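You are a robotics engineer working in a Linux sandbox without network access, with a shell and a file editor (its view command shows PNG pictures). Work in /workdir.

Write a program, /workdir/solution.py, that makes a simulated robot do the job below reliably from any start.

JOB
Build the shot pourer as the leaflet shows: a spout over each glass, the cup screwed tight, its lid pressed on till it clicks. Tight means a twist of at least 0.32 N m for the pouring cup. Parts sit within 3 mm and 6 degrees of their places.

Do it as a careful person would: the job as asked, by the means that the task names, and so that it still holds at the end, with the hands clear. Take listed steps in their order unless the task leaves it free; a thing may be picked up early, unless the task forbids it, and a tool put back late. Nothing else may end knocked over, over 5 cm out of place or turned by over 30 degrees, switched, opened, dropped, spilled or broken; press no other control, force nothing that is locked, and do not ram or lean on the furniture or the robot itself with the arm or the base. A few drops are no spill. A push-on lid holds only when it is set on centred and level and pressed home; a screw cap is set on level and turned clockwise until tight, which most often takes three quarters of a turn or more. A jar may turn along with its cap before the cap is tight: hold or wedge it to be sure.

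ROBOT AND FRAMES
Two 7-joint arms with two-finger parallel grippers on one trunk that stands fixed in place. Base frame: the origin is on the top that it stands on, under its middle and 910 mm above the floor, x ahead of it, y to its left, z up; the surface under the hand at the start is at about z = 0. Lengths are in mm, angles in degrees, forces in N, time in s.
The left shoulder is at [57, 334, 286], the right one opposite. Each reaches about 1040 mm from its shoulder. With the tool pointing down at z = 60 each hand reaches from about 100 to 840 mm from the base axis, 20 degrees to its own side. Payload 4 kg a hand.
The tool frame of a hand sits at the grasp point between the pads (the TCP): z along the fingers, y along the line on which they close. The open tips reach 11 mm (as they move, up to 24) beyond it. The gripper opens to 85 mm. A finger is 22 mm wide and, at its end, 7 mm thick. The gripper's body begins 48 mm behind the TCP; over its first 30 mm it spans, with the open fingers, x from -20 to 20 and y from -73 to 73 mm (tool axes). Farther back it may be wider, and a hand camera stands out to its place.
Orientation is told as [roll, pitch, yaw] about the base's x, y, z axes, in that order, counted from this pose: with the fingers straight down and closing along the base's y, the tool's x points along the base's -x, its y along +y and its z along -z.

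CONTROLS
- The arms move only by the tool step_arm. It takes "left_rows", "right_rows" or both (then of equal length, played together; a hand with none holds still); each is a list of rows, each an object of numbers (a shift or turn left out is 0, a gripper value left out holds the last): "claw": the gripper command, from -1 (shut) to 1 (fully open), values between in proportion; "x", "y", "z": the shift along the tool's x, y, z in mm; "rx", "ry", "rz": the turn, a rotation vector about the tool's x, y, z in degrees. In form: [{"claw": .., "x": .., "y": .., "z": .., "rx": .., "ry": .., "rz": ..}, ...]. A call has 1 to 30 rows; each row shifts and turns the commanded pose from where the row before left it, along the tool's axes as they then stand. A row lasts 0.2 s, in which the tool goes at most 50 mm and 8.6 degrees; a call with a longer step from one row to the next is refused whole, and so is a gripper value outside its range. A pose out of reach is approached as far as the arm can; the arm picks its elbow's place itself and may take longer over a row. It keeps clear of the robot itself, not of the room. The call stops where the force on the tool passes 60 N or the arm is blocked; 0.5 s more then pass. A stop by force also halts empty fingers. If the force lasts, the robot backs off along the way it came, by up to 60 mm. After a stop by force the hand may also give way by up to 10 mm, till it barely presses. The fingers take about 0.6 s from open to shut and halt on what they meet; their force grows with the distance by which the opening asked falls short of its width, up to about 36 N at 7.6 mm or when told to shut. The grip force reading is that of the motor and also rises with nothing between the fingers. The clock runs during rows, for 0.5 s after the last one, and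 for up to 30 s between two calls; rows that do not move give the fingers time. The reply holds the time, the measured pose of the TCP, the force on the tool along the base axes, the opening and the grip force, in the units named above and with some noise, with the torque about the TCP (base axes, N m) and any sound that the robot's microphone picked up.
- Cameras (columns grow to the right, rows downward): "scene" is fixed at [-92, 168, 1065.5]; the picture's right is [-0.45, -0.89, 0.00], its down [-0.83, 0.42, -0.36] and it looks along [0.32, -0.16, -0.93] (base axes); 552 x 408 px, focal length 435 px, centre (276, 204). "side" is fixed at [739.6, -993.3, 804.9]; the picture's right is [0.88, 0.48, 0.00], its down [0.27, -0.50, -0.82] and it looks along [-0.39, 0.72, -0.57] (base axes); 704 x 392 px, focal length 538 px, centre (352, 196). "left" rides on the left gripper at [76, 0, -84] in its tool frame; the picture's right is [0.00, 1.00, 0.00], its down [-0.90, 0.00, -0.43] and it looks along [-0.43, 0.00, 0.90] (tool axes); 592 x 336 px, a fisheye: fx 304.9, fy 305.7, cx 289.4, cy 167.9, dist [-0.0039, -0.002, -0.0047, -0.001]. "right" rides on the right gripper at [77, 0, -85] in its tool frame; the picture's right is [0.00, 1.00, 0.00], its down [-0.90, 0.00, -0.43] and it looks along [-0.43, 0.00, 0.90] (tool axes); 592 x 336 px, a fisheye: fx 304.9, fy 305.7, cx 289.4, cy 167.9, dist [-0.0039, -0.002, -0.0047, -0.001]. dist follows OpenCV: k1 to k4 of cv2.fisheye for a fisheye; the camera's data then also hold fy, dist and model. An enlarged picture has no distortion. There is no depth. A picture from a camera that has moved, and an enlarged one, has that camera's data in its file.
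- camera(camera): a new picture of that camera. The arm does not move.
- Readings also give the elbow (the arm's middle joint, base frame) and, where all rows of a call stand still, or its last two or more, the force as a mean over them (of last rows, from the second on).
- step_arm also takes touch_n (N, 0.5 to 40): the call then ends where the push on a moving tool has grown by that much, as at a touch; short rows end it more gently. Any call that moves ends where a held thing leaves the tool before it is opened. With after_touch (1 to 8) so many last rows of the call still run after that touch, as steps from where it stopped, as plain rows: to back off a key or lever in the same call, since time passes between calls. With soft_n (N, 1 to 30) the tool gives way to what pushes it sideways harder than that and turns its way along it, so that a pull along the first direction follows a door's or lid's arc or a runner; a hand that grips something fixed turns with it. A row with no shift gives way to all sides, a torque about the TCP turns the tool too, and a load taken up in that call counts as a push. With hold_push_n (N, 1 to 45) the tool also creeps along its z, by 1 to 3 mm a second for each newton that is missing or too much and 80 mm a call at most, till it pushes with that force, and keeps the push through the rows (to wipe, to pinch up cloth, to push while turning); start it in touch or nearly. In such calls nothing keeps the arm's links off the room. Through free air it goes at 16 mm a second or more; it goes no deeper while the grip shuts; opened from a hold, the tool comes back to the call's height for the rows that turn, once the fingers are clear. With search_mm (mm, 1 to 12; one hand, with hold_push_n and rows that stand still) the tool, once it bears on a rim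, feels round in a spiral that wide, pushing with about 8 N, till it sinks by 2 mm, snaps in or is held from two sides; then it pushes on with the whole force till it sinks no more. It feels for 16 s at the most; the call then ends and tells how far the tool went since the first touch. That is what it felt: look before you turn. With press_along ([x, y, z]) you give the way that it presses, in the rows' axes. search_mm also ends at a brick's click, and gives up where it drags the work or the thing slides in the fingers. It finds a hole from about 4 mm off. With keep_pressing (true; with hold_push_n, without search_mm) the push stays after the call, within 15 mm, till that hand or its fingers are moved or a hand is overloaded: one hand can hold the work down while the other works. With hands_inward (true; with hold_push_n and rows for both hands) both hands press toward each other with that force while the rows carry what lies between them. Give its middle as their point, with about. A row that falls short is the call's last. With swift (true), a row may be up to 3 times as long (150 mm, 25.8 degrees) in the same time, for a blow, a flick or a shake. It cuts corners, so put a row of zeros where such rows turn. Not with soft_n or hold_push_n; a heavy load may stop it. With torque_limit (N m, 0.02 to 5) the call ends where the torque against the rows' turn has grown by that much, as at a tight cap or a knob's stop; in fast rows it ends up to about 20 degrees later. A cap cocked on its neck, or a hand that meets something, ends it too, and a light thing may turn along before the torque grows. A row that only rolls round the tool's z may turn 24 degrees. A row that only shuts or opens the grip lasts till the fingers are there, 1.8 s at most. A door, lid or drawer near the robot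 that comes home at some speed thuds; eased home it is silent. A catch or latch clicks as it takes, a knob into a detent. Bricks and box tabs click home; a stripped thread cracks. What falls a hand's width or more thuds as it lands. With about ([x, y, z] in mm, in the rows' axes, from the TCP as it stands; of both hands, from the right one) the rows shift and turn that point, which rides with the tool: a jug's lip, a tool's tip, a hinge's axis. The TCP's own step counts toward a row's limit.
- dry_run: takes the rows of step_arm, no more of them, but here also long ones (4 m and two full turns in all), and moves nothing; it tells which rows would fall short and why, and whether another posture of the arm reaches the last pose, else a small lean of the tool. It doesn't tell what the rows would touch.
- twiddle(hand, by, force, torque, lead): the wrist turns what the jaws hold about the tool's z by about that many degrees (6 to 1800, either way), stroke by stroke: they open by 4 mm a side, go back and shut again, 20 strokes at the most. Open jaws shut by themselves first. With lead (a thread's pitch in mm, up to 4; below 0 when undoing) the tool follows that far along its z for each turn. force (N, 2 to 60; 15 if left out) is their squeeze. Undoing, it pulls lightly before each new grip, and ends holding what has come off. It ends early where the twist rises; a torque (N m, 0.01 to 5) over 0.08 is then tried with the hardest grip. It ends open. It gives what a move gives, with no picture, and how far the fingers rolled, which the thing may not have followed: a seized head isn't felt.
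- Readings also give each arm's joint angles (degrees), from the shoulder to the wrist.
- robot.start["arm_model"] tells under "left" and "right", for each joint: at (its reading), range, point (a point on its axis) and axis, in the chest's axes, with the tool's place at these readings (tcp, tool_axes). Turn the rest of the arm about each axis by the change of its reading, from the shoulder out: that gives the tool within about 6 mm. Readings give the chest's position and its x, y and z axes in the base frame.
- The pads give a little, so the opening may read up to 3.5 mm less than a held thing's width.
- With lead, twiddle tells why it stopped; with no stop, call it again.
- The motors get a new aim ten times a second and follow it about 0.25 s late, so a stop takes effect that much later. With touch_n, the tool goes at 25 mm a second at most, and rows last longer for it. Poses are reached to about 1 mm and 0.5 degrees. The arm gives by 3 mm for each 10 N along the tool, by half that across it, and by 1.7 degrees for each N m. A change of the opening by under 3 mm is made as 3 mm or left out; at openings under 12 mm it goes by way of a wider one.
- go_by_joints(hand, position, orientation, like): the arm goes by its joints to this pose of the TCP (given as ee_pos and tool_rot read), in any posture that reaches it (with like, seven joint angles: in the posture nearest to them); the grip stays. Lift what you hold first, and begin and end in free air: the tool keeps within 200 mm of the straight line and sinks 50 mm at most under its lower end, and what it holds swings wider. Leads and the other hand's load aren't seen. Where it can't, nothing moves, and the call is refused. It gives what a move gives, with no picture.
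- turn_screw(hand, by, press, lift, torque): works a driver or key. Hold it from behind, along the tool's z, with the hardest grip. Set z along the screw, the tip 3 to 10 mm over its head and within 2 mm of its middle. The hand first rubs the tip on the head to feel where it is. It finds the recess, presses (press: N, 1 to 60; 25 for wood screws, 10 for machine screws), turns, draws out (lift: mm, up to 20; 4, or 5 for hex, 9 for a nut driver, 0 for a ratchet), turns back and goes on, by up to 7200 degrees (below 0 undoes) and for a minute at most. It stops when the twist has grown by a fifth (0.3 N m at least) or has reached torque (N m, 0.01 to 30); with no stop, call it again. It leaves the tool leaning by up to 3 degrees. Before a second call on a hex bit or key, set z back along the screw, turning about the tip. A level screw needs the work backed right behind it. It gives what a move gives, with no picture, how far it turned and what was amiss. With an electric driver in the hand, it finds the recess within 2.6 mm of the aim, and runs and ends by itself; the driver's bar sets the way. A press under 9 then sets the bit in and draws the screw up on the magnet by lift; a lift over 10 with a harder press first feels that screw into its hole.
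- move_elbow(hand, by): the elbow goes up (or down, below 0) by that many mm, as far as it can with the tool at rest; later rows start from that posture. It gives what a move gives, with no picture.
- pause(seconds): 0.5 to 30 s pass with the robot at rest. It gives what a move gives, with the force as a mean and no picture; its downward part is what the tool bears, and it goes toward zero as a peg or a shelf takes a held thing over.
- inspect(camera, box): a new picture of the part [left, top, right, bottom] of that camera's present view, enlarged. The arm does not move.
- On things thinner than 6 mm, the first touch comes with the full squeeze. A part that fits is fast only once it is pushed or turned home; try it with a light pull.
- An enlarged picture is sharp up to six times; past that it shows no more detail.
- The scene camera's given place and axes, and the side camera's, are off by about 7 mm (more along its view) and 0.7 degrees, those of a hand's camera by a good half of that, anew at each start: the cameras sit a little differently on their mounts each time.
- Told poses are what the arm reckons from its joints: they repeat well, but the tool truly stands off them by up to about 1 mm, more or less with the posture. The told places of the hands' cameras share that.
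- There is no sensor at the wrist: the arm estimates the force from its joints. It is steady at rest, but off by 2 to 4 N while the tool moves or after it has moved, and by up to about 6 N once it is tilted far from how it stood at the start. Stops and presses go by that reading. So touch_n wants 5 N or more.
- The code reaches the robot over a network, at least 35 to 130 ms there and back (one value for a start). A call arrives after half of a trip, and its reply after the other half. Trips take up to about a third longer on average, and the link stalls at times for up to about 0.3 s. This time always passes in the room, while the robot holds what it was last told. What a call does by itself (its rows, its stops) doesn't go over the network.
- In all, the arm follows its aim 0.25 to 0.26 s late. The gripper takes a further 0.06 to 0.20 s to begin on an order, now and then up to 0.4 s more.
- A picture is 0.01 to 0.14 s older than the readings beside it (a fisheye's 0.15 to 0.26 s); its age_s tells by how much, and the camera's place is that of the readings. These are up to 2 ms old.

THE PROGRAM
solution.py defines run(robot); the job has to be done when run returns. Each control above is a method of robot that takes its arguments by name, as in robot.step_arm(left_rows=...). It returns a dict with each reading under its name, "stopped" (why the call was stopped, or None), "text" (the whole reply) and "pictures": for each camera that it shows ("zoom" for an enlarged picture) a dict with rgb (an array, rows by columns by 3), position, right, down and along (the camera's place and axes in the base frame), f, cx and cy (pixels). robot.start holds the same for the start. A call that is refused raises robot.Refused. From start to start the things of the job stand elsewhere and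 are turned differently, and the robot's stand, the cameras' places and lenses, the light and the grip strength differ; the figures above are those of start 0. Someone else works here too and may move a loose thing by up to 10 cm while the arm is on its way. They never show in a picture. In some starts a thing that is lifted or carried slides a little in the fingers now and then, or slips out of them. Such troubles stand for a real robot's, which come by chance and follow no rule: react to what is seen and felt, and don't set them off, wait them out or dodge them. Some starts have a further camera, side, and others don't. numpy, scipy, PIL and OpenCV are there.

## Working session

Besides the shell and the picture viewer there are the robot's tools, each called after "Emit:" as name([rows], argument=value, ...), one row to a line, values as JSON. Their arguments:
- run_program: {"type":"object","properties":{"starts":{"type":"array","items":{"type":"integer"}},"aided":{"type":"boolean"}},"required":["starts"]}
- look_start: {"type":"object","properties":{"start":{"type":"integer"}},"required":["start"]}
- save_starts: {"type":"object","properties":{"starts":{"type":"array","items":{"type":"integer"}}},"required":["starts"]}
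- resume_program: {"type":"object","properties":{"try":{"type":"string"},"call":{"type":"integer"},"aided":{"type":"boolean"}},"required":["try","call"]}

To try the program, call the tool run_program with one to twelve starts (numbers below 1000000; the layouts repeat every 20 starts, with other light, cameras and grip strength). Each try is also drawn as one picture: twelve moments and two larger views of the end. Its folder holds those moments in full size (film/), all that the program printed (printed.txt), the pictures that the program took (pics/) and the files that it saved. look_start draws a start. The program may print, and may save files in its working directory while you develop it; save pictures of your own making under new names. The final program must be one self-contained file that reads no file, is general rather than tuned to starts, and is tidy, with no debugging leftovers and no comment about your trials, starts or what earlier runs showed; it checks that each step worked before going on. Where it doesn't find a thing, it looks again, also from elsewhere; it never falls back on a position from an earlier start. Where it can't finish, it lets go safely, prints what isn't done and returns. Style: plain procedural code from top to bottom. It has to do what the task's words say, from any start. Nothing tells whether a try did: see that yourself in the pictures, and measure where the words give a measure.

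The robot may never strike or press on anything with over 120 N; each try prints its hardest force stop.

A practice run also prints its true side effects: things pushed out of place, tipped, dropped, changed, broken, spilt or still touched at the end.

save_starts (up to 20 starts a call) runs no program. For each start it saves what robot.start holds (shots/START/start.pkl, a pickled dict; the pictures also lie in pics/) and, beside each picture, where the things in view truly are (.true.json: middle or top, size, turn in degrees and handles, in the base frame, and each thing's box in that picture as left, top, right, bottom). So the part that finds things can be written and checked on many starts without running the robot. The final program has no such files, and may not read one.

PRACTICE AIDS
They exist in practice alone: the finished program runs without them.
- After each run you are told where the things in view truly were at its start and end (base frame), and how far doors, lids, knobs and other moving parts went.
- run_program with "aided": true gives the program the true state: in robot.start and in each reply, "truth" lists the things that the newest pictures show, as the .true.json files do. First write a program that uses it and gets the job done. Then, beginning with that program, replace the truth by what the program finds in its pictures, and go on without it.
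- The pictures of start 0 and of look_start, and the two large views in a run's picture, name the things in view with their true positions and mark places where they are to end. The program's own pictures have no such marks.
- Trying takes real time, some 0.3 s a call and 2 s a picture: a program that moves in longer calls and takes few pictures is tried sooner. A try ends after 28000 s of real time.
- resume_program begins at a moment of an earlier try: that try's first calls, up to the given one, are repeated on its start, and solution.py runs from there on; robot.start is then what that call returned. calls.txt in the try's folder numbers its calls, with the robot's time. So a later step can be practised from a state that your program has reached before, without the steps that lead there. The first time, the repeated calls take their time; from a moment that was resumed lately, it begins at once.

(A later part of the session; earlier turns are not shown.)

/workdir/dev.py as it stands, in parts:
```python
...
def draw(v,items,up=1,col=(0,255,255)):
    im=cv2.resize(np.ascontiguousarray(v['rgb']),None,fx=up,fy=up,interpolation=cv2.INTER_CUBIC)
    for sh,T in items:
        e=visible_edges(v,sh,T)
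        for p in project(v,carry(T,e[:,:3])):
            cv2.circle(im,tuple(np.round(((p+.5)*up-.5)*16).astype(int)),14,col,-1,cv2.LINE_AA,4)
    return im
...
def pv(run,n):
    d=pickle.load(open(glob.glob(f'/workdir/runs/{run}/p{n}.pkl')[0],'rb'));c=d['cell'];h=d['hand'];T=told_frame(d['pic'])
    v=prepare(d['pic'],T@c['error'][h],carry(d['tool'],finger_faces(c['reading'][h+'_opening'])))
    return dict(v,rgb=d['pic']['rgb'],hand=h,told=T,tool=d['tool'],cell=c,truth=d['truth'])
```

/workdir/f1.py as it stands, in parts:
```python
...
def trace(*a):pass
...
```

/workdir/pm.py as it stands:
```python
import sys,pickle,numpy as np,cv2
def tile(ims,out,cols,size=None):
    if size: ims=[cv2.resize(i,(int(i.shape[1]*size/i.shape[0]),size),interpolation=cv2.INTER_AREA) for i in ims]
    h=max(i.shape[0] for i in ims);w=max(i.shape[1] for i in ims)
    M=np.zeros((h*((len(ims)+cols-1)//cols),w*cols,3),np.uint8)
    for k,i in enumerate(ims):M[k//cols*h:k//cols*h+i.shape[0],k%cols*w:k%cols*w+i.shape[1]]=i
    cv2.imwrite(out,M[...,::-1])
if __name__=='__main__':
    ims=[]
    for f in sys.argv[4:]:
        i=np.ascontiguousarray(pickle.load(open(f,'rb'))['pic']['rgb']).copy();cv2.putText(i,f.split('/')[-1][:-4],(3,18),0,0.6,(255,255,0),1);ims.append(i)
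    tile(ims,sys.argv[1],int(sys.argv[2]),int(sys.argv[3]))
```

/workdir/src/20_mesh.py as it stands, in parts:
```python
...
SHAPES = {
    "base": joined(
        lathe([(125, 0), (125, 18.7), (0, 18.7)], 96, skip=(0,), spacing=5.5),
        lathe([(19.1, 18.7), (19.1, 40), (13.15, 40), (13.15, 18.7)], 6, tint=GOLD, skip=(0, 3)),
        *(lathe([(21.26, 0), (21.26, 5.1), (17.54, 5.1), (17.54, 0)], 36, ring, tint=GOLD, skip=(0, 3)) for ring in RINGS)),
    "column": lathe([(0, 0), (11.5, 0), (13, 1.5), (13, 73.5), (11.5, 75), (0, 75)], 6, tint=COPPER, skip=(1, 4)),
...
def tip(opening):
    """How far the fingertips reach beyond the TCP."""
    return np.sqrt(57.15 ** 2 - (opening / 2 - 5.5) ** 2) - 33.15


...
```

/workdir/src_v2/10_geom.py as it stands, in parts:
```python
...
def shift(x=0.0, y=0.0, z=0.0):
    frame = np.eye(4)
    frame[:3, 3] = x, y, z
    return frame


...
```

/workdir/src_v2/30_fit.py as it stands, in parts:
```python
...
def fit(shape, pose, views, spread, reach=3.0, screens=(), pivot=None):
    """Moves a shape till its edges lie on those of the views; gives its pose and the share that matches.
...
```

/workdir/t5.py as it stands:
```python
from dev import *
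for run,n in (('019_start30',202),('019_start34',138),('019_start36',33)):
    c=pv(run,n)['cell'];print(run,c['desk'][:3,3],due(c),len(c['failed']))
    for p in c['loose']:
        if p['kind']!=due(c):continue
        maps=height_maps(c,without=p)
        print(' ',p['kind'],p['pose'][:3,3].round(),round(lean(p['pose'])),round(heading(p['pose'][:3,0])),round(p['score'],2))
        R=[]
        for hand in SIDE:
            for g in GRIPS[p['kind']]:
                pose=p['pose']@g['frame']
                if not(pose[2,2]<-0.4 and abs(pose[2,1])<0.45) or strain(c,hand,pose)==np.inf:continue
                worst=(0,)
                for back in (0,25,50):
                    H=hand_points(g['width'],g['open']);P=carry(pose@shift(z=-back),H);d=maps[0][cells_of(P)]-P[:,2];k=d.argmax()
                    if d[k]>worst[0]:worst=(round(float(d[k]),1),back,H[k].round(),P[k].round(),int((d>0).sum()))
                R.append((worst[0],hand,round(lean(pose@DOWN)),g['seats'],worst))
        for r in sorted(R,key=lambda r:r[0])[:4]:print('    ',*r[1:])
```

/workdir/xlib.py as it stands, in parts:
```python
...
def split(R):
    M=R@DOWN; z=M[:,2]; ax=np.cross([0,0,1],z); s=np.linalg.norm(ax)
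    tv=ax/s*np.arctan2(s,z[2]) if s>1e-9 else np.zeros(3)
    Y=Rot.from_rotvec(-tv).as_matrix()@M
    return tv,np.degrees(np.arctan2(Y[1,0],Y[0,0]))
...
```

Emit:
run_program(starts=[50,54,55,56,46,43,47,57], aided=true)

```text
start 50: the program ran to its end; ended at 1308 s after 937 calls; force stops 0; side effects: none; picture: runs/020_start50/film.png
truly, at the start (base frame, mm): marble base middle [340.0, -80.0, 29.0], turned -90.0 degrees; walnut column middle [429.0, 220.0, 47.0], turned 151.0 degrees; brass hub middle [304.0, 335.0, 35.0], turned -67.0 degrees; shot glass middle [206.0, 81.0, 37.0], turned -91.0 degrees; copper spout middle [256.0, -494.0, 19.0], turned -96.0 degrees; shot glass middle [246.0, 140.0, 37.0], turned 85.0 degrees; copper spout middle [172.0, -286.0, 15.0], turned 30.0 degrees; shot glass middle [334.0, 103.0, 37.0], turned -90.0 degrees; copper spout middle [169.0, -424.0, 16.0], turned 148.0 degrees; shot glass middle [363.0, 194.0, 37.0], turned 75.0 degrees; copper spout middle [307.0, -276.0, 19.0], turned 10.0 degrees; shot glass middle [442.0, 108.0, 37.0], turned -42.0 degrees; copper spout middle [492.0, -85.0, 19.0], turned 88.0 degrees; shot glass middle [513.0, 221.0, 37.0], turned 62.0 degrees; copper spout middle [319.0, -500.0, 19.0], turned -44.0 degrees; pouring cup middle [450.0, -305.0, 57.0], turned -90.0 degrees
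truly, at the end (base frame, mm): marble base middle [340.0, -80.0, 29.0], turned -90.0 degrees; walnut column middle [340.0, -80.0, 66.0], turned -90.0 degrees; brass hub middle [340.0, -80.0, 113.0], turned -92.0 degrees; shot glass middle [339.0, 17.0, 57.0], turned -91.0 degrees; copper spout middle [279.0, -112.0, 117.0], turned -152.0 degrees; shot glass middle [338.0, -178.0, 57.0], turned -90.0 degrees; copper spout middle [398.0, -116.0, 116.0], turned -32.0 degrees; shot glass middle [424.0, -128.0, 57.0], turned 31.0 degrees; copper spout middle [337.0, -148.0, 117.0], turned -92.0 degrees; shot glass middle [255.0, -129.0, 57.0], turned 76.0 degrees; copper spout middle [400.0, -47.0, 117.0], turned 28.0 degrees; shot glass middle [255.0, -31.0, 57.0], turned 78.0 degrees; copper spout middle [492.0, -85.0, 19.0], turned 88.0 degrees; shot glass middle [424.0, -31.0, 57.0], turned -179.0 degrees; copper spout middle [342.0, -11.0, 117.0], turned 88.0 degrees; pouring cup middle [450.0, -305.0, 57.0], turned -90.0 degrees
Trouble with the hub: it won't go into its seat
Trouble with the spout: the right hand did not get where it was sent (stopped in row 6 (right hand): the held thing left the tool; the commanded pose is now the measured one)
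Trouble with the spout: no hand can get hold of it
Trouble with the spout: no hand can get hold of it
Trouble with the spout: no hand can get hold of it
Trouble with the spout: no hand can get hold of it
Trouble with the spout: no hand can get hold of it
Trouble with the spout: no hand can get hold of it
Trouble with the spout: no hand can get hold of it
Trouble with the spout: no hand can get hold of it
Trouble with the spout: no hand can get hold of it
Trouble with the spout: no hand can get hold of it
Trouble with the spout: no hand can get hold of it
Trouble with the spout: no hand can get hold of it
Trouble with the spout: no hand can get hold of it
Trouble with the spout: no hand can get hold of it
Not done: 1 x spout, 1 x cup, 1 x lid

start 54: the program ran to its end; ended at 592 s after 429 calls; force stops 0; side effects: sp spout6 is still touched; picture: runs/020_start54/film.png
truly, at the start (base frame, mm): marble base middle [356.0, -73.0, 29.0], turned 98.0 degrees; walnut column middle [405.0, 250.0, 47.0], turned -120.0 degrees; brass hub middle [389.0, 351.0, 35.0], turned 6.0 degrees; shot glass middle [270.0, 225.0, 37.0], turned 117.0 degrees; copper spout middle [168.0, -202.0, 16.0], turned -143.0 degrees; shot glass middle [98.0, 100.0, 19.0], turned 84.0 degrees; copper spout middle [202.0, -458.0, 19.0], turned -123.0 degrees; shot glass middle [342.0, 144.0, 37.0], turned 8.0 degrees; copper spout middle [148.0, -328.0, 15.0], turned 130.0 degrees; shot glass middle [510.0, 263.0, 37.0], turned 130.0 degrees; copper spout middle [292.0, -327.0, 19.0], turned -60.0 degrees; shot glass middle [452.0, 127.0, 37.0], turned -163.0 degrees; copper spout middle [441.0, -449.0, 19.0], turned -146.0 degrees; shot glass middle [541.0,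 173.0, 37.0], turned 69.0 degrees; copper spout middle [347.0, -384.0, 19.0], turned -90.0 degrees; pouring cup middle [450.0, -305.0, 57.0], turned -90.0 degrees
truly, at the end (base frame, mm): marble base middle [356.0, -73.0, 29.0], turned 98.0 degrees; walnut column middle [356.0, -73.0, 66.0], turned -82.0 degrees; brass hub middle [356.0, -73.0, 113.0], turned -22.0 degrees; shot glass middle [371.0, -169.0, 57.0], turned -56.0 degrees; copper spout middle [168.0, -202.0, 16.0], turned -143.0 degrees; shot glass middle [342.0, 26.0, 57.0], turned -62.0 degrees; copper spout middle [202.0, -458.0, 19.0], turned -123.0 degrees; shot glass middle [266.0, -36.0, 57.0], turned 151.0 degrees; copper spout middle [147.0, -328.0, 15.0], turned 129.0 degrees; shot glass middle [279.0, -133.0, 57.0], turned 18.0 degrees; copper spout middle [292.0, -327.0, 19.0], turned -60.0 degrees; shot glass middle [434.0, -11.0, 57.0], turned -36.0 degrees; copper spout middle [365.0, -141.0, 117.0], turned -84.0 degrees; shot glass middle [448.0, -109.0, 57.0], turned 137.0 degrees; copper spout middle [340.0, -506.0, 382.0], turned -90.0 degrees; pouring cup middle [450.0, -305.0, 57.0], turned -90.0 degrees
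Trouble with the spout: the arm can't tilt it over its peg
Trouble with the spout: it found no way there; nothing moved
Trouble with the spout: it found no way there; nothing moved
Trouble with the spout: it found no way there; nothing moved
Trouble with the spout: it found no way there; nothing moved
Trouble with the spout: it found no way there; nothing moved
Trouble with the spout: it found no way there; nothing moved
Trouble with the spout: it found no way there; nothing moved
Trouble with the spout: it found no way there; nothing moved
Trouble with the spout: it found no way there; nothing moved
Trouble with the spout: it found no way there; nothing moved
Trouble with the spout: it found no way there; nothing moved
Trouble with the spout: it found no way there; nothing moved
Trouble with the spout: it found no way there; nothing moved
Trouble with the spout: it found no way there; nothing moved
Trouble with the spout: it found no way there; nothing moved
The hands could not be cleared: it found no way there; nothing moved
Not done: 5 x spout, 1 x cup, 1 x lid

start 55: the program ran to its end; ended at 2582 s after 1460 calls; force stops 0; side effects: none; picture: runs/020_start55/film.png
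truly, at the start (base frame, mm): marble base middle [340.0, -30.0, 29.0], turned -90.0 degrees; walnut column middle [299.0, 246.0, 47.0], turned -83.0 degrees; brass hub middle [298.0, 409.0, 35.0], turned -173.0 degrees; shot glass middle [201.0, 170.0, 37.0], turned 42.0 degrees; copper spout middle [262.0, -324.0, 19.0], turned -104.0 degrees; shot glass middle [99.0, 100.0, 19.0], turned -80.0 degrees; copper spout middle [286.0, -235.0, 19.0], turned 103.0 degrees; shot glass middle [370.0, 241.0, 37.0], turned 135.0 degrees; copper spout middle [135.0, -72.0, 7.0], turned -117.0 degrees; shot glass middle [506.0, 225.0, 37.0], turned -1.0 degrees; copper spout middle [265.0, -426.0, 19.0], turned -104.0 degrees; shot glass middle [522.0, 323.0, 37.0], turned -161.0 degrees; copper spout middle [382.0, 119.0, 19.0], turned 177.0 degrees; shot glass middle [449.0, 376.0, 37.0], turned -71.0 degrees; copper spout middle [359.0, -365.0, 19.0], turned -19.0 degrees; pouring cup middle [450.0, -255.0, 57.0], turned -90.0 degrees
truly, at the end (base frame, mm): marble base middle [340.0, -30.0, 29.0], turned -90.0 degrees; walnut column middle [339.0, -30.0, 66.0], turned -32.0 degrees; brass hub middle [339.0, -29.0, 113.0], turned 85.0 degrees; shot glass middle [338.0, 68.0, 57.0], turned 40.0 degrees; copper spout middle [401.0, 0.0, 117.0], turned 25.0 degrees; shot glass middle [340.0, -126.0, 57.0], turned 57.0 degrees; copper spout middle [283.0, 10.0, 116.0], turned 145.0 degrees; shot glass middle [424.0, -78.0, 57.0], turned 75.0 degrees; copper spout middle [313.0, -343.0, 16.0], turned 147.0 degrees; shot glass middle [424.0, 20.0, 57.0], turned 118.0 degrees; copper spout middle [278.0, -59.0, 117.0], turned -153.0 degrees; shot glass middle [255.0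, -79.0, 57.0], turned 80.0 degrees; copper spout middle [334.0, -98.0, 117.0], turned -95.0 degrees; shot glass middle [254.0, 20.0, 57.0], turned -158.0 degrees; copper spout middle [345.0, 39.0, 117.0], turned 85.0 degrees; pouring cup middle [450.0, -255.0, 57.0], turned -90.0 degrees
Not done: 1 x spout, 1 x cup, 1 x lid

start 56: the program ran to its end; ended at 986 s after 652 calls; force stops 0; side effects: none; picture: runs/020_start56/film.png
truly, at the start (base frame, mm): marble base middle [339.0, 70.0, 29.0], turned -90.0 degrees; walnut column middle [465.0, 373.0, 47.0], turned 26.0 degrees; brass hub middle [354.0, 534.0, 31.0], turned -77.0 degrees; shot glass middle [241.0, 301.0, 37.0], turned -113.0 degrees; copper spout middle [142.0, -36.0, 10.0], turned 84.0 degrees; shot glass middle [101.0, 164.0, 28.0], turned -12.0 degrees; copper spout middle [146.0, 62.0, 15.0], turned -135.0 degrees; shot glass middle [319.0, 313.0, 37.0], turned -38.0 degrees; copper spout middle [146.0, -264.0, 16.0], turned -172.0 degrees; shot glass middle [364.0, 397.0, 37.0], turned -97.0 degrees; copper spout middle [188.0, -178.0, 19.0], turned -60.0 degrees; shot glass middle [414.0, 253.0, 37.0], turned -90.0 degrees; copper spout middle [542.0, -227.0, 19.0], turned 57.0 degrees; shot glass middle [548.0, 330.0, 37.0], turned 16.0 degrees; copper spout middle [416.0, -358.0, 16.0], turned -75.0 degrees; pouring cup middle [450.0, -155.0, 57.0], turned -90.0 degrees
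truly, at the end (base frame, mm): marble base middle [339.0, 70.0, 29.0], turned -90.0 degrees; walnut column middle [339.0, 70.0, 66.0], turned 28.0 degrees; brass hub middle [340.0, 70.0, 113.0], turned 29.0 degrees; shot glass middle [338.0, 167.0, 57.0], turned -172.0 degrees; copper spout middle [340.0, 138.0, 118.0], turned 90.0 degrees; shot glass middle [254.0, 119.0, 57.0], turned 78.0 degrees; copper spout middle [281.0, 104.0, 118.0], turned 150.0 degrees; shot glass middle [340.0, -29.0, 57.0], turned -160.0 degrees; copper spout middle [280.0, 37.0, 118.0], turned -151.0 degrees; shot glass middle [425.0, 21.0, 57.0], turned -24.0 degrees; copper spout middle [399.0, 103.0, 118.0], turned 30.0 degrees; shot glass middle [255.0, 20.0, 57.0], turned 105.0 degrees; copper spout middle [398.0, 35.0, 118.0], turned -30.0 degrees; shot glass middle [424.0, 120.0, 57.0], turned 135.0 degrees; copper spout middle [338.0, 2.0, 118.0], turned -91.0 degrees; pouring cup middle [339.0, 70.0, 176.0], turned -104.0 degrees
Trouble with the spout: the left hand did not get where it was sent (stopped in row 5 (left hand): the held thing left the tool; the commanded pose is now the measured one)
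Trouble with the lid: the fingers did not close on it
The shot pourer is built.

start 46: the program ran to its end; ended at 1057 s after 684 calls; force stops 0; side effects: none; picture: runs/020_start46/film.png
truly, at the start (base frame, mm): marble base middle [339.0, 20.0, 29.0], turned -90.0 degrees; walnut column middle [311.0, 262.0, 47.0], turned -88.0 degrees; brass hub middle [334.0, 489.0, 30.0], turned -105.0 degrees; shot glass middle [76.0, 79.0, 28.0], turned 127.0 degrees; copper spout middle [173.0, -216.0, 19.0], turned 63.0 degrees; shot glass middle [257.0, 320.0, 37.0], turned -86.0 degrees; copper spout middle [147.0, -301.0, 15.0], turned -125.0 degrees; shot glass middle [342.0, 208.0, 37.0], turned -5.0 degrees; copper spout middle [253.0, -354.0, 19.0], turned 27.0 degrees; shot glass middle [454.0, 223.0, 37.0], turned -106.0 degrees; copper spout middle [162.0, -103.0, 15.0], turned 61.0 degrees; shot glass middle [466.0, 294.0, 37.0], turned 141.0 degrees; copper spout middle [335.0, -189.0, 19.0], turned 119.0 degrees; shot glass middle [453.0, 423.0, 37.0], turned 148.0 degrees; copper spout middle [556.0, -253.0, 19.0], turned -48.0 degrees; pouring cup middle [430.0, -201.0, 57.0], turned -177.0 degrees
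truly, at the end (base frame, mm): marble base middle [339.0, 20.0, 29.0], turned -90.0 degrees; walnut column middle [340.0, 20.0, 66.0], turned -92.0 degrees; brass hub middle [340.0, 20.0, 113.0], turned -90.0 degrees; shot glass middle [255.0, 69.0, 57.0], turned -173.0 degrees; copper spout middle [399.0, -14.0, 118.0], turned -30.0 degrees; shot glass middle [340.0, 118.0, 57.0], turned -143.0 degrees; copper spout middle [339.0, -48.0, 118.0], turned -90.0 degrees; shot glass middle [254.0, -29.0, 57.0], turned -124.0 degrees; copper spout middle [399.0, 54.0, 118.0], turned 30.0 degrees; shot glass middle [339.0, -78.0, 57.0], turned -61.0 degrees; copper spout middle [340.0, 88.0, 118.0], turned 91.0 degrees; shot glass middle [424.0, 68.0, 57.0], turned -115.0 degrees; copper spout middle [281.0, 54.0, 118.0], turned 151.0 degrees; shot glass middle [423.0, -29.0, 57.0], turned 88.0 degrees; copper spout middle [281.0, -14.0, 118.0], turned -150.0 degrees; pouring cup middle [340.0, 20.0, 176.0], turned -176.0 degrees
Trouble with the spout: the right hand did not get where it was sent (stopped in row 7 (right hand): the held thing left the tool; the commanded pose is now the measured one)
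Trouble with the spout: the left hand has no way to its work
Trouble with the spout: the left hand has no way to its work
The shot pourer is built.

start 43: the program ran to its end; ended at 2826 s after 1643 calls; force stops 0; side effects: none; picture: runs/020_start43/film.png
truly, at the start (base frame, mm): marble base middle [340.0, -30.0, 29.0], turned -90.0 degrees; walnut column middle [400.0, 387.0, 47.0], turned 75.0 degrees; brass hub middle [304.0, 345.0, 35.0], turned -90.0 degrees; shot glass middle [171.0, -51.0, 37.0], turned -116.0 degrees; copper spout middle [107.0, -169.0, 10.0], turned -107.0 degrees; shot glass middle [97.0, 191.0, 19.0], turned 104.0 degrees; copper spout middle [241.0, -227.0, 19.0], turned 1.0 degrees; shot glass middle [422.0, 222.0, 37.0], turned 139.0 degrees; copper spout middle [172.0, -335.0, 13.0], turned -20.0 degrees; shot glass middle [405.0, 311.0, 37.0], turned -86.0 degrees; copper spout middle [280.0, -443.0, 19.0], turned -85.0 degrees; shot glass middle [438.0, 150.0, 37.0], turned -90.0 degrees; copper spout middle [403.0, -453.0, 19.0], turned -41.0 degrees; shot glass middle [526.0, 290.0, 37.0], turned -140.0 degrees; copper spout middle [526.0, -385.0, 19.0], turned -51.0 degrees; pouring cup middle [450.0, -255.0, 57.0], turned -90.0 degrees
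truly, at the end (base frame, mm): marble base middle [339.0, -30.0, 29.0], turned -90.0 degrees; walnut column middle [339.0, -30.0, 66.0], turned 89.0 degrees; brass hub middle [339.0, -30.0, 113.0], turned -153.0 degrees; shot glass middle [254.0, 19.0, 57.0], turned -176.0 degrees; copper spout middle [372.0, 280.0, 16.0], turned 59.0 degrees; shot glass middle [339.0, 67.0, 57.0], turned 72.0 degrees; copper spout middle [282.0, 8.0, 117.0], turned 147.0 degrees; shot glass middle [423.0, -79.0, 57.0], turned 77.0 degrees; copper spout middle [171.0, -335.0, 13.0], turned -20.0 degrees; shot glass middle [339.0, -128.0, 57.0], turned 94.0 degrees; copper spout middle [335.0, -98.0, 117.0], turned -93.0 degrees; shot glass middle [423.0, 18.0, 57.0], turned 45.0 degrees; copper spout middle [397.0, -67.0, 117.0], turned -33.0 degrees; shot glass middle [254.0, -79.0, 57.0], turned 100.0 degrees; copper spout middle [343.0, 38.0, 117.0], turned 87.0 degrees; pouring cup middle [450.0, -255.0, 57.0], turned -90.0 degrees
Trouble with the glass: the left hand has no way to its work
Trouble with the spout: the left hand did not get where it was sent (stopped in row 5 (left hand): the held thing left the tool; the commanded pose is now the measured one)
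Trouble with the spout: the left hand did not get where it was sent (stopped in row 6 (left hand): the held thing left the tool; the commanded pose is now the measured one)
Trouble with the spout: the left hand did not get where it was sent (stopped in row 5 (left hand): the held thing left the tool; the commanded pose is now the measured one)
Trouble with the spout: the left hand did not get where it was sent (stopped in row 6 (left hand): the held thing left the tool; the commanded pose is now the measured one)
Trouble with the spout: the left hand did not get where it was sent (stopped in row 6 (left hand): the held thing left the tool; the commanded pose is now the measured one)
Trouble with the spout: the left hand did not get where it was sent (stopped in row 5 (left hand): the held thing left the tool; the commanded pose is now the measured one)
Trouble with the spout: the left hand did not get where it was sent (stopped in row 4 (left hand): the held thing left the tool; the commanded pose is now the measured one)
Not done: 2 x spout, 1 x cup, 1 x lid

start 47: the program ran to its end; ended at 1000 s after 588 calls; force stops 0; side effects: none; picture: runs/020_start47/film.png
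truly, at the start (base frame, mm): marble base middle [331.0, -42.0, 29.0], turned 87.0 degrees; walnut column middle [346.0, 140.0, 47.0], turned 87.0 degrees; brass hub middle [341.0, 351.0, 35.0], turned 2.0 degrees; shot glass middle [230.0, 268.0, 37.0], turned 136.0 degrees; copper spout middle [145.0, -30.0, 7.0], turned 70.0 degrees; shot glass middle [97.0, 200.0, 19.0], turned -89.0 degrees; copper spout middle [200.0, -389.0, 19.0], turned 101.0 degrees; shot glass middle [427.0, 150.0, 37.0], turned -112.0 degrees; copper spout middle [258.0, -422.0, 19.0], turned 64.0 degrees; shot glass middle [335.0, 229.0, 37.0], turned -90.0 degrees; copper spout middle [145.0, -281.0, 7.0], turned 99.0 degrees; shot glass middle [520.0, 289.0, 37.0], turned 176.0 degrees; copper spout middle [347.0, -232.0, 19.0], turned -176.0 degrees; shot glass middle [467.0, 386.0, 37.0], turned 67.0 degrees; copper spout middle [332.0, -460.0, 16.0], turned -99.0 degrees; pouring cup middle [449.0, -255.0, 57.0], turned -90.0 degrees
truly, at the end (base frame, mm): marble base middle [331.0, -42.0, 29.0], turned 87.0 degrees; walnut column middle [331.0, -42.0, 66.0], turned 88.0 degrees; brass hub middle [331.0, -42.0, 113.0], turned 28.0 degrees; shot glass middle [228.0, 350.0, 37.0], turned 137.0 degrees; copper spout middle [145.0, -30.0, 7.0], turned 70.0 degrees; shot glass middle [97.0, 200.0, 19.0], turned -89.0 degrees; copper spout middle [200.0, -389.0, 19.0], turned 101.0 degrees; shot glass middle [417.0, 2.0, 57.0], turned -24.0 degrees; copper spout middle [258.0, -422.0, 19.0], turned 64.0 degrees; shot glass middle [244.0, -87.0, 57.0], turned 87.0 degrees; copper spout middle [145.0, -281.0, 7.0], turned 99.0 degrees; shot glass middle [412.0, -95.0, 57.0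], turned -84.0 degrees; copper spout middle [347.0, -232.0, 19.0], turned -176.0 degrees; shot glass middle [248.0, 10.0, 57.0], turned -115.0 degrees; copper spout middle [332.0, -460.0, 16.0], turned -99.0 degrees; pouring cup middle [449.0, -255.0, 57.0], turned -90.0 degrees
Trouble with the hub: the left hand did not get where it was sent (stopped in row 5 (left hand): the held thing left the tool; the commanded pose is now the measured one)
Trouble with the glass: the fingers did not close on it
Trouble with the glass: the right hand has no way to its work
Trouble with the glass: the right hand has no way to its work
Trouble with the glass: the right hand has no way to its work
Trouble with the glass: the right hand has no way to its work
Trouble with the glass: the right hand has no way to its work
Trouble with the glass: the right hand has no way to its work
Trouble with the glass: the right hand has no way to its work
Trouble with the glass: the right hand has no way to its work
Trouble with the glass: the right hand has no way to its work
Trouble with the glass: the right hand has no way to its work
Trouble with the glass: the right hand has no way to its work
Trouble with the glass: the right hand has no way to its work
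Trouble with the glass: the right hand has no way to its work
Trouble with the glass: the right hand has no way to its work
Not done: 2 x glass, 6 x spout, 1 x cup, 1 x lid

start 57: the program ran to its end; ended at 2415 s after 1470 calls; force stops 0; side effects: none; picture: runs/020_start57/film.png
truly, at the start (base frame, mm): marble base middle [339.0, 20.0, 29.0], turned -90.0 degrees; walnut column middle [533.0, 362.0, 47.0], turned -135.0 degrees; brass hub middle [370.0, 490.0, 30.0], turned -24.0 degrees; shot glass middle [37.0, 137.0, 28.0], turned -2.0 degrees; copper spout middle [154.0, -83.0, 10.0], turned 89.0 degrees; shot glass middle [228.0, 336.0, 37.0], turned -165.0 degrees; copper spout middle [201.0, -376.0, 19.0], turned -118.0 degrees; shot glass middle [334.0, 203.0, 37.0], turned -90.0 degrees; copper spout middle [147.0, 44.0, 7.0], turned -88.0 degrees; shot glass middle [420.0, 312.0, 37.0], turned 138.0 degrees; copper spout middle [163.0, -177.0, 15.0], turned -62.0 degrees; shot glass middle [344.0, 355.0, 37.0], turned 4.0 degrees; copper spout middle [339.0, -211.0, 19.0], turned -32.0 degrees; shot glass middle [477.0, 242.0, 37.0], turned 173.0 degrees; copper spout middle [333.0, -420.0, 16.0], turned -128.0 degrees; pouring cup middle [450.0, -205.0, 57.0], turned -90.0 degrees
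truly, at the end (base frame, mm): marble base middle [340.0, 20.0, 29.0], turned -90.0 degrees; walnut column middle [340.0, 20.0, 66.0], turned -150.0 degrees; brass hub middle [340.0, 20.0, 113.0], turned -30.0 degrees; shot glass middle [253.0, 69.0, 57.0], turned 58.0 degrees; copper spout middle [340.0, 88.0, 117.0], turned 90.0 degrees; shot glass middle [339.0, 118.0, 57.0], turned -63.0 degrees; copper spout middle [399.0, -15.0, 117.0], turned -31.0 degrees; shot glass middle [424.0, 71.0, 57.0], turned 30.0 degrees; copper spout middle [147.0, 44.0, 7.0], turned -88.0 degrees; shot glass middle [425.0, -27.0, 57.0], turned 74.0 degrees; copper spout middle [280.0, -15.0, 117.0], turned -150.0 degrees; shot glass middle [340.0, -77.0, 57.0], turned 35.0 degrees; copper spout middle [340.0, -49.0, 116.0], turned -90.0 degrees; shot glass middle [255.0, -29.0, 57.0], turned 69.0 degrees; copper spout middle [312.0, -286.0, 16.0], turned 30.0 degrees; pouring cup middle [450.0, -205.0, 57.0], turned -90.0 degrees
Trouble with the spout: the right hand did not get where it was sent (stopped in row 6 (right hand): the held thing left the tool; the commanded pose is now the measured one)
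Trouble with the spout: the right hand did not get where it was sent (stopped in row 5 (right hand): the held thing left the tool; the commanded pose is now the measured one)
Not done: 2 x spout, 1 x cup, 1 x lid
```

```bash
cd /workdir && cat > sm.py <<'E'
import sys,glob,re,itertools
for d in sorted(glob.glob(f'runs/{sys.argv[1]}_start*'),key=lambda d:int(d.split('start')[1])):
    L=open(d+'/trace.txt').read().split('\n');out=[]
    for l in L:
        w=l.split()
        if len(w)<3:continue
        if w[2]=='MISHAP':
            m=' '.join(w[3:]);m='slip' if 'left the tool' in m else m.replace('hand did not get where it was sent','stop').replace('; the commanded pose is now the measured one','')[:110]
            out.append((f"![{m}]",w[1]))
        elif w[2]=='in' and w[4]!='0':out.append((f"{w[3][:2]}#",w[1]))
        elif w[2]=='SEATED':
            v=[float(x) for x in re.findall(r'-?[\d.]+',l.split('[')[1].split(']')[0])]
            bad=float(w[4])<0.55 or v[0]>2 or abs(v[1])>2.6 or v[2]>(6.5 if w[3]=='spout' else 3)
            out.append((w[3][:2].upper()+(f"({w[1]} {w[4]} {v})" if bad else ''),''))
        elif w[2]=='aside':out.append(('aside',w[1]))
        elif w[2] in('STRUCK','touch'):out.append((w[2],w[1]))
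        elif w[2]=='centre' and abs(float(w[3]))>=1.5:out.append(('centre'+w[3],''))
        elif w[2]=='HEARD':out.append(('<'+' '.join(w[3:])[:20]+'>',''))
    o=[]
    for k,g in itertools.groupby(out,key=lambda x:x[0]):
        g=list(g);o.append(k+g[0][1]+(f"x{len(g)}" if len(g)>1 else ''))
    print(d[5:],L[-2].split()[0]+'s',' '.join(o)[:900])
E
python sm.py 020; echo; tail -22 runs/020_start55/trace.txt | cut -c1-140
```

```text
020_start43 2817s CO HU GLx5 ![glass the left hand has no way to its work]p76 asidep88 gl#p97x2 GL sp#p111 SP sp#p122 SP ![slip]p126 SP ![slip]p144 asidep156x2 SP ![slip]p170 asidep182x13 ![slip]p232 asidep244x7 ![slip]p270 asidep282x8 ![slip]p312 asidep324x13 ![slip]p374 asidep386x6
020_start46 1052s CO asidep28 HU GLx6 SPx2 asidep104 SP ![slip]p115 ![spout the left hand has no way to its work]p125x2 asidep145 SP asidep157 SP asidep169 SP CU <snap> LI
020_start47 988s CO ![slip]p26 HU GLx4 ![glass the fingers did not close on it]p76 ![glass the right hand has no way to its work]p85x14
020_start50 1298s CO asidep28 hu#p37x5 ![hub it won't go into its seat]p49 asidep51 HU GLx5 gl#p118 GL SPx2 asidep140 SP ![slip]p150 asidep162x3 SP asidep182 SP ![spout no hand can get hold of it]p190x14
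020_start54 591s co#p25 CO HU GLx2 gl#p60 GLx2 gl#p79 GL asidep85 GL SP sp#p110 ![spout the arm can't tilt it over its peg]p112 ![spout it found no way there; nothing moved Traceback (most recent call last):]p113x15
020_start55 2571s CO HU GLx5 asidep80 GL SP sp#p105x2 SPx3 asidep130 SP asidep142x55
020_start56 980s CO asidep28 HU GLx6 SPx2 sp#p110 SPx3 ![slip]p134 asidep146 sp#p155 SP CU ![lid the fingers did not close on it]p176 <snap> LI
020_start57 2406s CO asidep28 HU GLx5 asidep82 GL SP ![slip]p101 SPx3 asidep137x4 ![slip]p151 asidep163x50

2494 p348  grip 19.9 [0.4 0.1]
2495 p349  held 0.65 [2.1 0.1 0.3] [-0.1 -0.6 -2.1] e[-0.6  1.2 -0.5] t94/92
2498 p350  held 0.64 [ 0.5  0.1 -0.6] [-0.1  0.1  0.1] e[0.1 0.2 0.3] t90/89
2503 p350  aside [ 331. -366.   19.] 90 tool 11 -0.8 True
2505 p350 plan spout right 420 aside [ 317. -341.   32.] lean 25 w 66
2512 p351  high (0.87, 0.97) e[-0.4  0.5 -0.4] t91/90
2512 p351 plan spout right 603 aside [ 333. -356.   39.] lean 4 w 19
2519 p352  close (0.79, 0.88) (0.8, 0.98) e[-0.4 -0.2  0.9] t90/90 e[-0.7  0.5 -0.4] t93/90
2519 p352 plan spout right 595 aside [ 333. -356.   38.] lean 5 w 19
2527 p352  grip 19.9 [0.3 0.2]
2529 p353  held 0.56 [2.  0.1 1.3] [-0.1 -1.1 -2.1] e[-1.9  1.4 -1.2] t93/92
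2532 p354  held 0.59 [ 0.9 -0.  -0.7] [ 0.1 -0.  -0.1] e[ 0.   0.7 -0. ] t90/89
2536 p354  aside [ 331. -366.   19.] 90 tool 10 -1.5 True
2539 p354 plan spout right 420 aside [ 317. -341.   32.] lean 25 w 66
2546 p355  high (0.87, 0.97) e[ 0.2 -0.  -0.4] t91/90
2546 p355 plan spout right 604 aside [ 334. -357.   38.] lean 4 w 19
2553 p356  close (0.79, 0.88) (0.69, 0.98) e[-0.1 -0.8  0.9] t90/90 e[ 0.   0.2 -0.1] t92/90
2553 p356 plan spout right 594 aside [ 335. -357.   38.] lean 5 w 19
2562 p356  grip 19.9 [0.7 0.2]
2563 p357  held 0.57 [2.5 0.1 1.1] [-0.1 -0.5 -2.1] e[-0.8  1.4 -0.8] t92/90
2567 p358  held 0.61 [ 0.7  0.  -0.6] [-0.  -0.1 -0. ] e[-0.3  1.4 -0. ] t90/89
2571 p358  aside [ 331. -366.   19.] 90 tool 11 -1.1 True
```

```bash
cd /workdir && awk '{n=substr($2,2)+0} n>=73 && n<=102' runs/020_start47/trace.txt | cut -c1-200 | head -40; echo; awk '{n=substr($2,2)+0} n>=105 && n<=113' runs/020_start54/trace.txt | cut -c1-220 | head -24
```

```text
367 p73  carrier 0.69 [ 0.2  0.1 -0. ] [-0.  0.  0.] 0.1
367 p74  SEATED glass 0.78 [1.  0.8 0.3] e[-1.4 -0.1  0.5] t0/0
367 p74 plan glass right 57 seat [228. 268.  72.] lean 0 w 44
379 p75  high (0.73, 0.86) e[-1.2 -0.  -0.5] t0/0
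379 p75 plan glass right 37 seat [229. 268.  71.] lean 0 w 44
382 p76  close (0.85, 0.94) (0.8, 0.94) e[-1.2 -0.1  0.4] t0/0 e[-1.2 -0.1  0.4] t0/0
382 p76 plan glass right 34 seat [229. 268.  72.] lean 0 w 44
388 p76  grip 0.0 [0.3 0.1]
389 p76 MISHAP glass the fingers did not close on it 
408 p84  carrier 0.59 [-0.5  0.4 -0.1] [-0.2  0.1  0.1] 0.2
408 p84 survey [441. -30.] [('cu', 82, 448, -255, 0), ('sp', 61, 145, -283, 89), ('sp', 83, 253, -424, 0), ('sp', 89, 201, -390, 0), ('sp', 46, 147, -31, 90), ('sp', 84, 334, -458, 9), ('sp', 86, 346,
408 p84 plan glass right 96 seat [227. 350.  71.] lean 0 w 44
435 p85  high (0.68, 0.86) e[-1.2  0.1 -1.1] t0/0
435 p85 plan glass right 74 seat [227. 350.  71.] lean 0 w 44
435 p85 MISHAP glass the right hand has no way to its work 
447 p87   elbow right [28.1, -7.9, 43.6, 95.0, 1.5, 91.8, 105.0] [0.  0.8 0. ]
454 p93  carrier 0.65 [ 0.3 -0.3  1. ] [-0.3  1.2 -0.7] 1.1
454 p93 survey [441. -30.] [('cu', 66, 448, -254, 0), ('sp', 90, 333, -457, 9), ('sp', 50, 146, -281, 0), ('sp', 85, 253, -424, 10), ('sp', 91, 201, -390, 3), ('sp', 91, 345, -229, 0), ('sp', 52, 144,
454 p93 plan glass right 96 seat [228. 350.  71.] lean 0 w 44
483 p94  high (0.72, 0.85) e[-1.3  0.  -0.8] t0/0
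483 p94 plan glass right 73 seat [227. 350.  71.] lean 0 w 44
483 p94 MISHAP glass the right hand has no way to its work 
498 p96   elbow right [18.5, -14.4, 42.0, 106.1, 5.9, 86.3, 111.9] [-0.7  0.2 -0.9]
501 p98   elbow right [19.1, -1.4, 47.0, 90.5, 0.9, 90.3, 117.8] [-0.8 -0.1  0. ]
507 p102  carrier 0.69 [-0.1  0.6 -1. ] [ 0.7 -0.3 -0.3] 0.8
507 p102 survey [441. -30.] [('cu', 67, 448, -254, 0), ('sp', 88, 333, -458, 10), ('sp', 90, 253, -425, 7), ('sp', 62, 145, -282, 90), ('sp', 91, 345, -229, 0), ('sp', 79, 202, -391, 0), ('sp', 56, 14
507 p102 plan glass right 98 seat [228. 350.  72.] lean 0 w 44

525 p105  held 0.57 [-1.7  0.1 -1.2] [-0.2 28.9  0.3] e[  3.8   0.  -10.6] t29/1
525 p106  carrier 0.83 [-0.9 -1.  -0.1] [ 0.5 -0.2 -0. ] 0.6
525 p106 dry right [316. -40. 144.]  1: joint 6, 7 at its end (1 is at the shoulder); short by 6.0 mm and 5.0 degrees; another posture of the arm reaches the last pose)
532 p106   hook 1 3.2 1 [-7.9, -0.6, 7.6]
533 p106   lower6 [-3.8  1.8 10.2] [-3.2, -1.7, 1.9] [0.37, 0.23, -0.26] 18.0 TOUCH 
533 p107  held 0.52 [-1.4  0.1 -1. ] [ 0.  29.2  0.2] e[  1.3   1.4 -21.6] t28/29
533 p107  in spout 0 [ 1.2 12.6 28.2] right
536 p108  held 0.69 [ 1.1 -0.   0.9] [ -0.  -29.5   0. ] e[ 4.2  0.3 -9.3] t29/1
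536 p109  carrier 0.81 [-0.2 -0.1  0. ] [ 0.  -0.1 -0.2] 0.6
536 p109 dry right [315. -40. 144.]  1: joint 6, 7 at its end (1 is at the shoulder); short by 6.0 mm and 4.0 degrees; another posture of the arm reaches the last pose)
544 p109   hook 1 2.6 1 [-3.6, 1.7, 5.8]
545 p109   lower6 [-3.2  1.9 10.2] [-0.8, 0.6, 2.7] [0.04, 0.15, -0.07] 18.0 TOUCH 
545 p110  held 0.51 [-0.   0.1  0.4] [-0.2 -3.  -1.1] e[-1.2  1.5 -9.9] t4/28
545 p110  in spout 1 [ 4.8 10.   3.5] right
548 p111  held 0.62 [-3.   1.   6.7] [ -0.6 -20.8   0.9] e[-2.6  1.4 -6.4] t5/1
548 p112  carrier 0.8 [-0.  -0.4  0.2] [ 0.1  0.  -0.2] 0.7
548 p112 dry right [312. -36. 152.]  1: joint 6, 7 at its end (1 is at the shoulder); short by 4.0 mm and 3.0 degrees; another posture of the arm reaches the last pose)
548 p112 dry right [299. -66. 152.]  3: the arm would meet the robot's body; short by 7.0 mm and 6.0 degrees; another posture of the arm reaches the last pose)
548 p112 MISHAP spout the arm can't tilt it over its peg 
553 p113  held 0.73 [ 2.3  0.6 -4. ] [0.2 0.6 1.1] e[-0.4  0.6 -3.5] t6/1
559 p113   elbow right [62.2, 9.4, 105.4, 90.5, 170.9, -92.1, -46.9] [0.4 0.2 0.4]
559 p113 MISHAP spout it found no way there; nothing moved Traceback (most recent call last):
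```

```bash
cd /workdir && awk '{n=substr($2,2)+0} n>=24 && n<=68' runs/020_start50/trace.txt | cut -c1-130 | grep -v "line\|survey"; sed -i "s/^for run,n in .*/for run,n in eval(sys.argv[1]):/" t5.py; python t5.py "[('020_start50',199)]"
```

```text
127 p24  SEATED column 0.89 [0.2 0.2 0.2] e[-0.5 -0.2  0.4] t0/0
127 p24 plan hub right 137 seat [303. 334.  55.] lean 0 w 26
139 p25  high (0.77, 1.0) e[-1.5  0.2 -2.2] t0/0
139 p25 plan hub left 344 aside [305. 332.  56.] lean 14 w 26
152 p26  close (0.79, 0.95) (0.63, 1.0) e[-1.6  1.7 -1.1] t0/0 e[-1.5  0.2 -2.3] t0/0
152 p26 plan hub left 331 aside [305. 332.  56.] lean 14 w 26
160 p26  grip 25.5 [0.5 0.3]
162 p27  held 0.81 [-1.5  0.6 -1.7] [-0.4  0.2 -1.2] e[-1.5  1.5 -0.3] t0/0
166 p28  held 0.77 [ 0.3  0.1 -0.4] [-0.   0.  -0.3] e[-2.   0.7  0. ] t0/0
169 p28  aside [265. 278.   9.] 0 tool 15 0.7 True
171 p28 plan hub right 103 seat [265. 278.  57.] lean 0 w 26
181 p29  high (0.75, 0.98) e[-1.7  0.2 -2.4] t0/0
181 p29 plan hub right 83 seat [265. 278.  55.] lean 0 w 26
185 p30  close (0.86, 0.96) (0.76, 0.96) e[-1.1 -0.1 -1.5] t0/0 e[-1.1  0.  -1.5] t0/0
185 p30 plan hub right 81 seat [266. 278.  56.] lean 0 w 26
194 p30  grip 25.5 [0.7 0.4]
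196 p31  held 0.81 [ 2.1  1.2 -1.3] [ 0.2 -0.  -0.3] e[-1.1  0.9 -0.6] t1/0
201 p32  held 0.87 [ 0.1  0.2 -0.1] [ 0.1 -0.1 -0.2] e[-1.8 -1.4 -0.4] t0/1
201 p33  carrier 0.88 [-1.2 -0.2 -1.3] [ 0.   0.  -0.2] 0.1
208 p33   lower6 [ 0.8 -0.1 16.7] [0.0, -3.2, -1.6] [0.46, -0.08, 0.07] 25.5 TOUCH 
208 p34  held 0.86 [-0.  0.  0.] [ 0.1  0.2 -0.1] e[-1.4 -1.5 -0.8] t0/1
208 p34  in hub 0 [ 0.6 16.7  0.2] right
211 p35  held 0.87 [-0.  0. -0.] [-0. -0. -0.] e[-1.8 -1.5  0. ] t0/1
211 p36  carrier 0.9 [ 0.1  0.1 -0. ] [ 0. -0.  0.] 0.1
220 p36   lower6 [ 0.7  0.2 16.6] [0.9, -1.0, -2.7] [0.09, 0.12, 0.04] 25.5 TOUCH 
239 p36   search [ 2.7 -1.7  0.7] [0.4, -0.2, -0.9] [0.0, 0.03, 0.08] 25.5 it sank and bears again, or is held from two sides {'th
240 p37  held 0.84 [-0.  -0.  -0.1] [-0.   0.3 -0.1] e[-1.5 -1.9 -0.6] t0/0
240 p37  in hub 1 [2.8 3.8 0.5] right
243 p38  held 0.86 [-0. -0.  0.] [-0.  0.  0.] e[-1.6 -1.5 -0.6] t1/1
243 p39  carrier 0.91 [ 0.2  0.1 -0.2] [ 0. -0. -0.] 0.1
251 p39   lower6 [ 0.7 -0.5 16.6] [1.5, -1.0, -1.8] [0.19, 0.31, 0.09] 25.5 TOUCH 
251 p40  held 0.87 [-0.1  0.   0. ] [ 0.   0.7 -0.1] e[-2.4 -1.6  0.1] t1/1
251 p40  in hub 2 [ 0.8 16.6  0.3] right
254 p41  held 0.87 [-0.  0. -0.] [-0. -0. -0.] e[-1.7 -1.6 -0.8] t1/2
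254 p42  carrier 0.92 [-0.3 -0.1 -0.1] [ 0. -0.  0.] 0.1
259 p42   lower6 [ 0.8  0.3 17. ] [-0.3, -1.7, -1.4] [0.34, -0.15, 0.14] 25.5 TOUCH 
265 p42   search [1.5 2.1 1.4] [2.1, -2.5, -1.1] [0.19, 0.29, 0.02] 25.5 it sank and bears again, or is held from two sides {'the 
266 p43  held 0.83 [-0.5  0.   0.1] [ 0.2  3.8 -0.2] e[-2.1 -1.6 -0.7] t3/4
266 p43  in hub 3 [1.9 5.  3.2] right
269 p44  held 0.84 [-0.  0. -0.] [-0. -0. -0.] e[-1.6 -1.2 -0.2] t5/5
269 p45  carrier 0.92 [0.2 0.3 0.1] [ 0. -0.  0.] 0.1
277 p45   lower6 [ 0.2 -0.1 16.7] [1.6, -1.3, -1.7] [0.23, 0.1, 0.07] 25.5 TOUCH 
277 p46  held 0.85 [ 0. -0. -0.] [-0. -0. -0.] e[-1.6 -1.2 -0.1] t0/1
277 p46  in hub 4 [ 0.3 16.7  0.1] right
280 p47  held 0.83 [-0. -0.  0.] [-0.  0.  0.] e[-2.2 -1.8 -0.3] t5/5
280 p48  carrier 0.92 [-0.1  0.   0. ] [ 0. -0.  0.] 0.2
286 p48   lower6 [ 0.1  0.1 16.7] [0.3, 0.4, -2.0] [0.06, -0.1, 0.02] 25.5 TOUCH 
303 p48   search [ 2.9 -0.5 16.7] [-2.0, 0.9, 5.3] [-0.01, 0.32, 0.03] 25.5  {'the right tool went since the first touch': [2.8, -
304 p49  held 0.82 [-0.3  0.   0. ] [ 0.2  2.5 -0.2] e[-1.8 -1.2 -0.2] t2/3
304 p49  in hub 5 [ 5.3 16.1  2.3] right
307 p49 MISHAP hub it won't go into its seat 
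310 p50  held 0.81 [-0.  0.  0.] [-0.  0. -0.] e[-1.6 -1.1 -0.5] t8/8
315 p51  held 0.8 [ 0.4 -0.1  5.7] [-0.4 -0.6 -1.1] e[-1.8 -1.5  0. ] t0/1
318 p51  aside [ 318. -378.    9.] 0 tool 6 -0.1 True
330 p53   elbow right [16.1, -12.0, 46.1, 104.1, 5.1, 86.4, 118.9] [0.2 0.1 0.2]
333 p55   elbow right [18.1, -1.1, 45.9, 90.3, 0.9, 90.4, 117.8] [ 0.1  0.3 -0.4]
339 p59 plan hub right 79 seat [ 316. -374.   52.] lean 0 w 26
359 p59   elbow right [15.4, 5.7, 43.4, 125.8, -4.9, 50.2, 120.2] [ 0.4 -0.4  0.3]
359 p60  high (0.76, 0.99) e[-1.2  0.8 -2.6] t0/0
359 p60 plan hub right 73 seat [ 316. -374.   54.] lean 0 w 26
364 p60   elbow right [19.1, 16.9, 36.0, 137.4, -20.1, 30.3, 122.7] [ 0.2 -0.1  0.6]
364 p61  close (0.8, 0.88) (0.72, 0.96) e[-1.3  0.3 -1.2] t0/0 e[-1.3  0.4 -1.3] t0/0
364 p61 plan hub right 70 seat [ 316. -375.   56.] lean 0 w 26
372 p61  grip 25.5 [0.7 0.1]
374 p62  held 0.81 [ 1.5  1.2 -0.7] [ 0.1 -0.3  0.2] e[-0.5  0.9 -0.7] t0/0
378 p63  held 0.8 [-0.1  0.2  0. ] [ 0.2  0.  -0.2] e[-1.7  1.9 -0.1] t0/0
378 p64  carrier 0.9 [0.6 0.9 0.2] [-0.  0. -0.] 0.1
388 p64   lower6 [-0.2  1.   0.8] [1.0, 0.2, -1.5] [-0.06, 0.15, 0.09] 25.5 TOUCH 
388 p65  held 0.83 [0.1 0.  0. ] [-0.  0.  0.] e[-1.   0.9 -0.7] t1/1
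388 p65  in hub 0 [1.4 0.9 0.5] right
392 p66  carrier 0.92 [-0.2 -0.   0. ] [-0.  0.  0.] 0.1
392 p67  SEATED hub 0.79 [0.7 0.2 0.4] e[-1.7  1.5 -0.3] t0/0
392 p67 plan glass left 17 seat [513. 220.  72.] lean 0 w 44
401 p67   elbow right [16.4, -1.4, 43.7, 90.2, 1.2, 90.7, 117.2] [-1.4  1.3  1.7]
404 p68  high (0.69, 0.77) e[-0.7  0.1  1.6] t0/0
404 p68 plan glass left 7 seat [512. 221.  74.] lean 0 w 44
020_start50 [439.96 -78.03   9.04] spout 0
  spout [ 489. -108.    9.] 0 88 0.86
     left 12 False (16.4, 0, array([ 20.,  47., -19.]), array([ 441., -117.,   70.]), 11)
     left 12 False (16.4, 0, array([-20., -47., -19.]), array([ 441., -117.,   70.]), 11)
     right 12 False (16.4, 0, array([ 20.,  47., -19.]), array([ 441., -117.,   70.]), 11)
     right 12 False (16.4, 0, array([-20., -47., -19.]), array([ 441., -117.,   70.]), 11)
```

```bash
cd /workdir && for r in "46 123 135" "43 72 78"; do set -- $r; awk -v a=$2 -v b=$3 '{n=substr($2,2)+0} n>=a && n<=b' runs/020_start$1/trace.txt | grep -v "survey\|carrier\|elbow" | cut -c1-190 | head -12; echo; done; python - <<'E'
from dev import *
import PIL.Image as I
run='020_start54';ims=[]
for n in (104,105,108):
    v=pv(run,n);c=v['cell'];h=c['held'];P0=v['tool']@pv(run,105)['cell']['held']['pose'];P1=v['tool']@pv(run,n+1)['cell']['held']['pose']
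    pivot=v['tool']@shift(z=tip(18)-10)
    print(n,fit(SHAPES['spout'],P0,[v],(2,.7,2,1.5,4,4),3.0,pivot=pivot)[1],fit(SHAPES['spout'],P1,[v],(2,.7,2,1.5,4,4),3.0,pivot=pivot)[1])
    im=draw(v,[(SHAPES['spout'],P0)]);im=draw(dict(v,rgb=im),[(SHAPES['spout'],P1)],col=(255,0,255))
    ims.append(cv2.resize(im,None,fx=600/im.shape[0],fy=600/im.shape[0]))
I.fromarray(np.hstack(ims)).save('v/b.png')
E
```

```text
575 p123 plan spout right 343 aside [ 289. -337.   40.] lean 12 w 18
590 p124  high (0.82, 0.99) e[-0.  -0.1  0.9] t9/0
590 p124 plan spout right 130 seat [ 289. -336.   42.] lean 9 w 18
593 p125  close (0.95, 1.0) (0.86, 1.0) e[-0.7 -0.5  0.8] t0/0 e[-0.6 -0.4  1. ] t0/0
593 p125 plan spout left 193 seat [ 285. -336.   39.] lean 0 w 18
598 p125 MISHAP spout the left hand has no way to its work 
615 p133 plan spout left 193 seat [ 285. -337.   39.] lean 0 w 18
626 p133 MISHAP spout the left hand has no way to its work 

350 p72  held 0.83 [-0.  0.  0.] [ 0.1  0.  -0. ] e[-2.5 -0.1  4.5] t0/0
355 p73   line 2 [ 0.29 -0.17 -0.4 ]
356 p73   lower6 [ 0.1 -0.3  0.3] [0.8, 1.5, 2.9] [-0.08, 0.45, 0.19] 43.1  
356 p74  held 0.86 [ 0. -0. -0.] [-0.1  0.1 -0.1] e[-2.9  0.3  3.9] t0/0
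356 p74  in glass 0 [0.6 0.3 0.4] left
359 p76  SEATED glass 0.85 [0.7 1.1 0.2] e[-2.4 -0.1  4.2] t0/0
359 p76 plan glass left 422 aside [ 63. 186.  33.] lean 42 w 44
359 p76 MISHAP glass the left hand has no way to its work 

104 0.5590353767028311 0.5590353767028311
105 0.5117192430943698 0.5957575871214306
108 0.5088048725122045 0.6852747202009675
```

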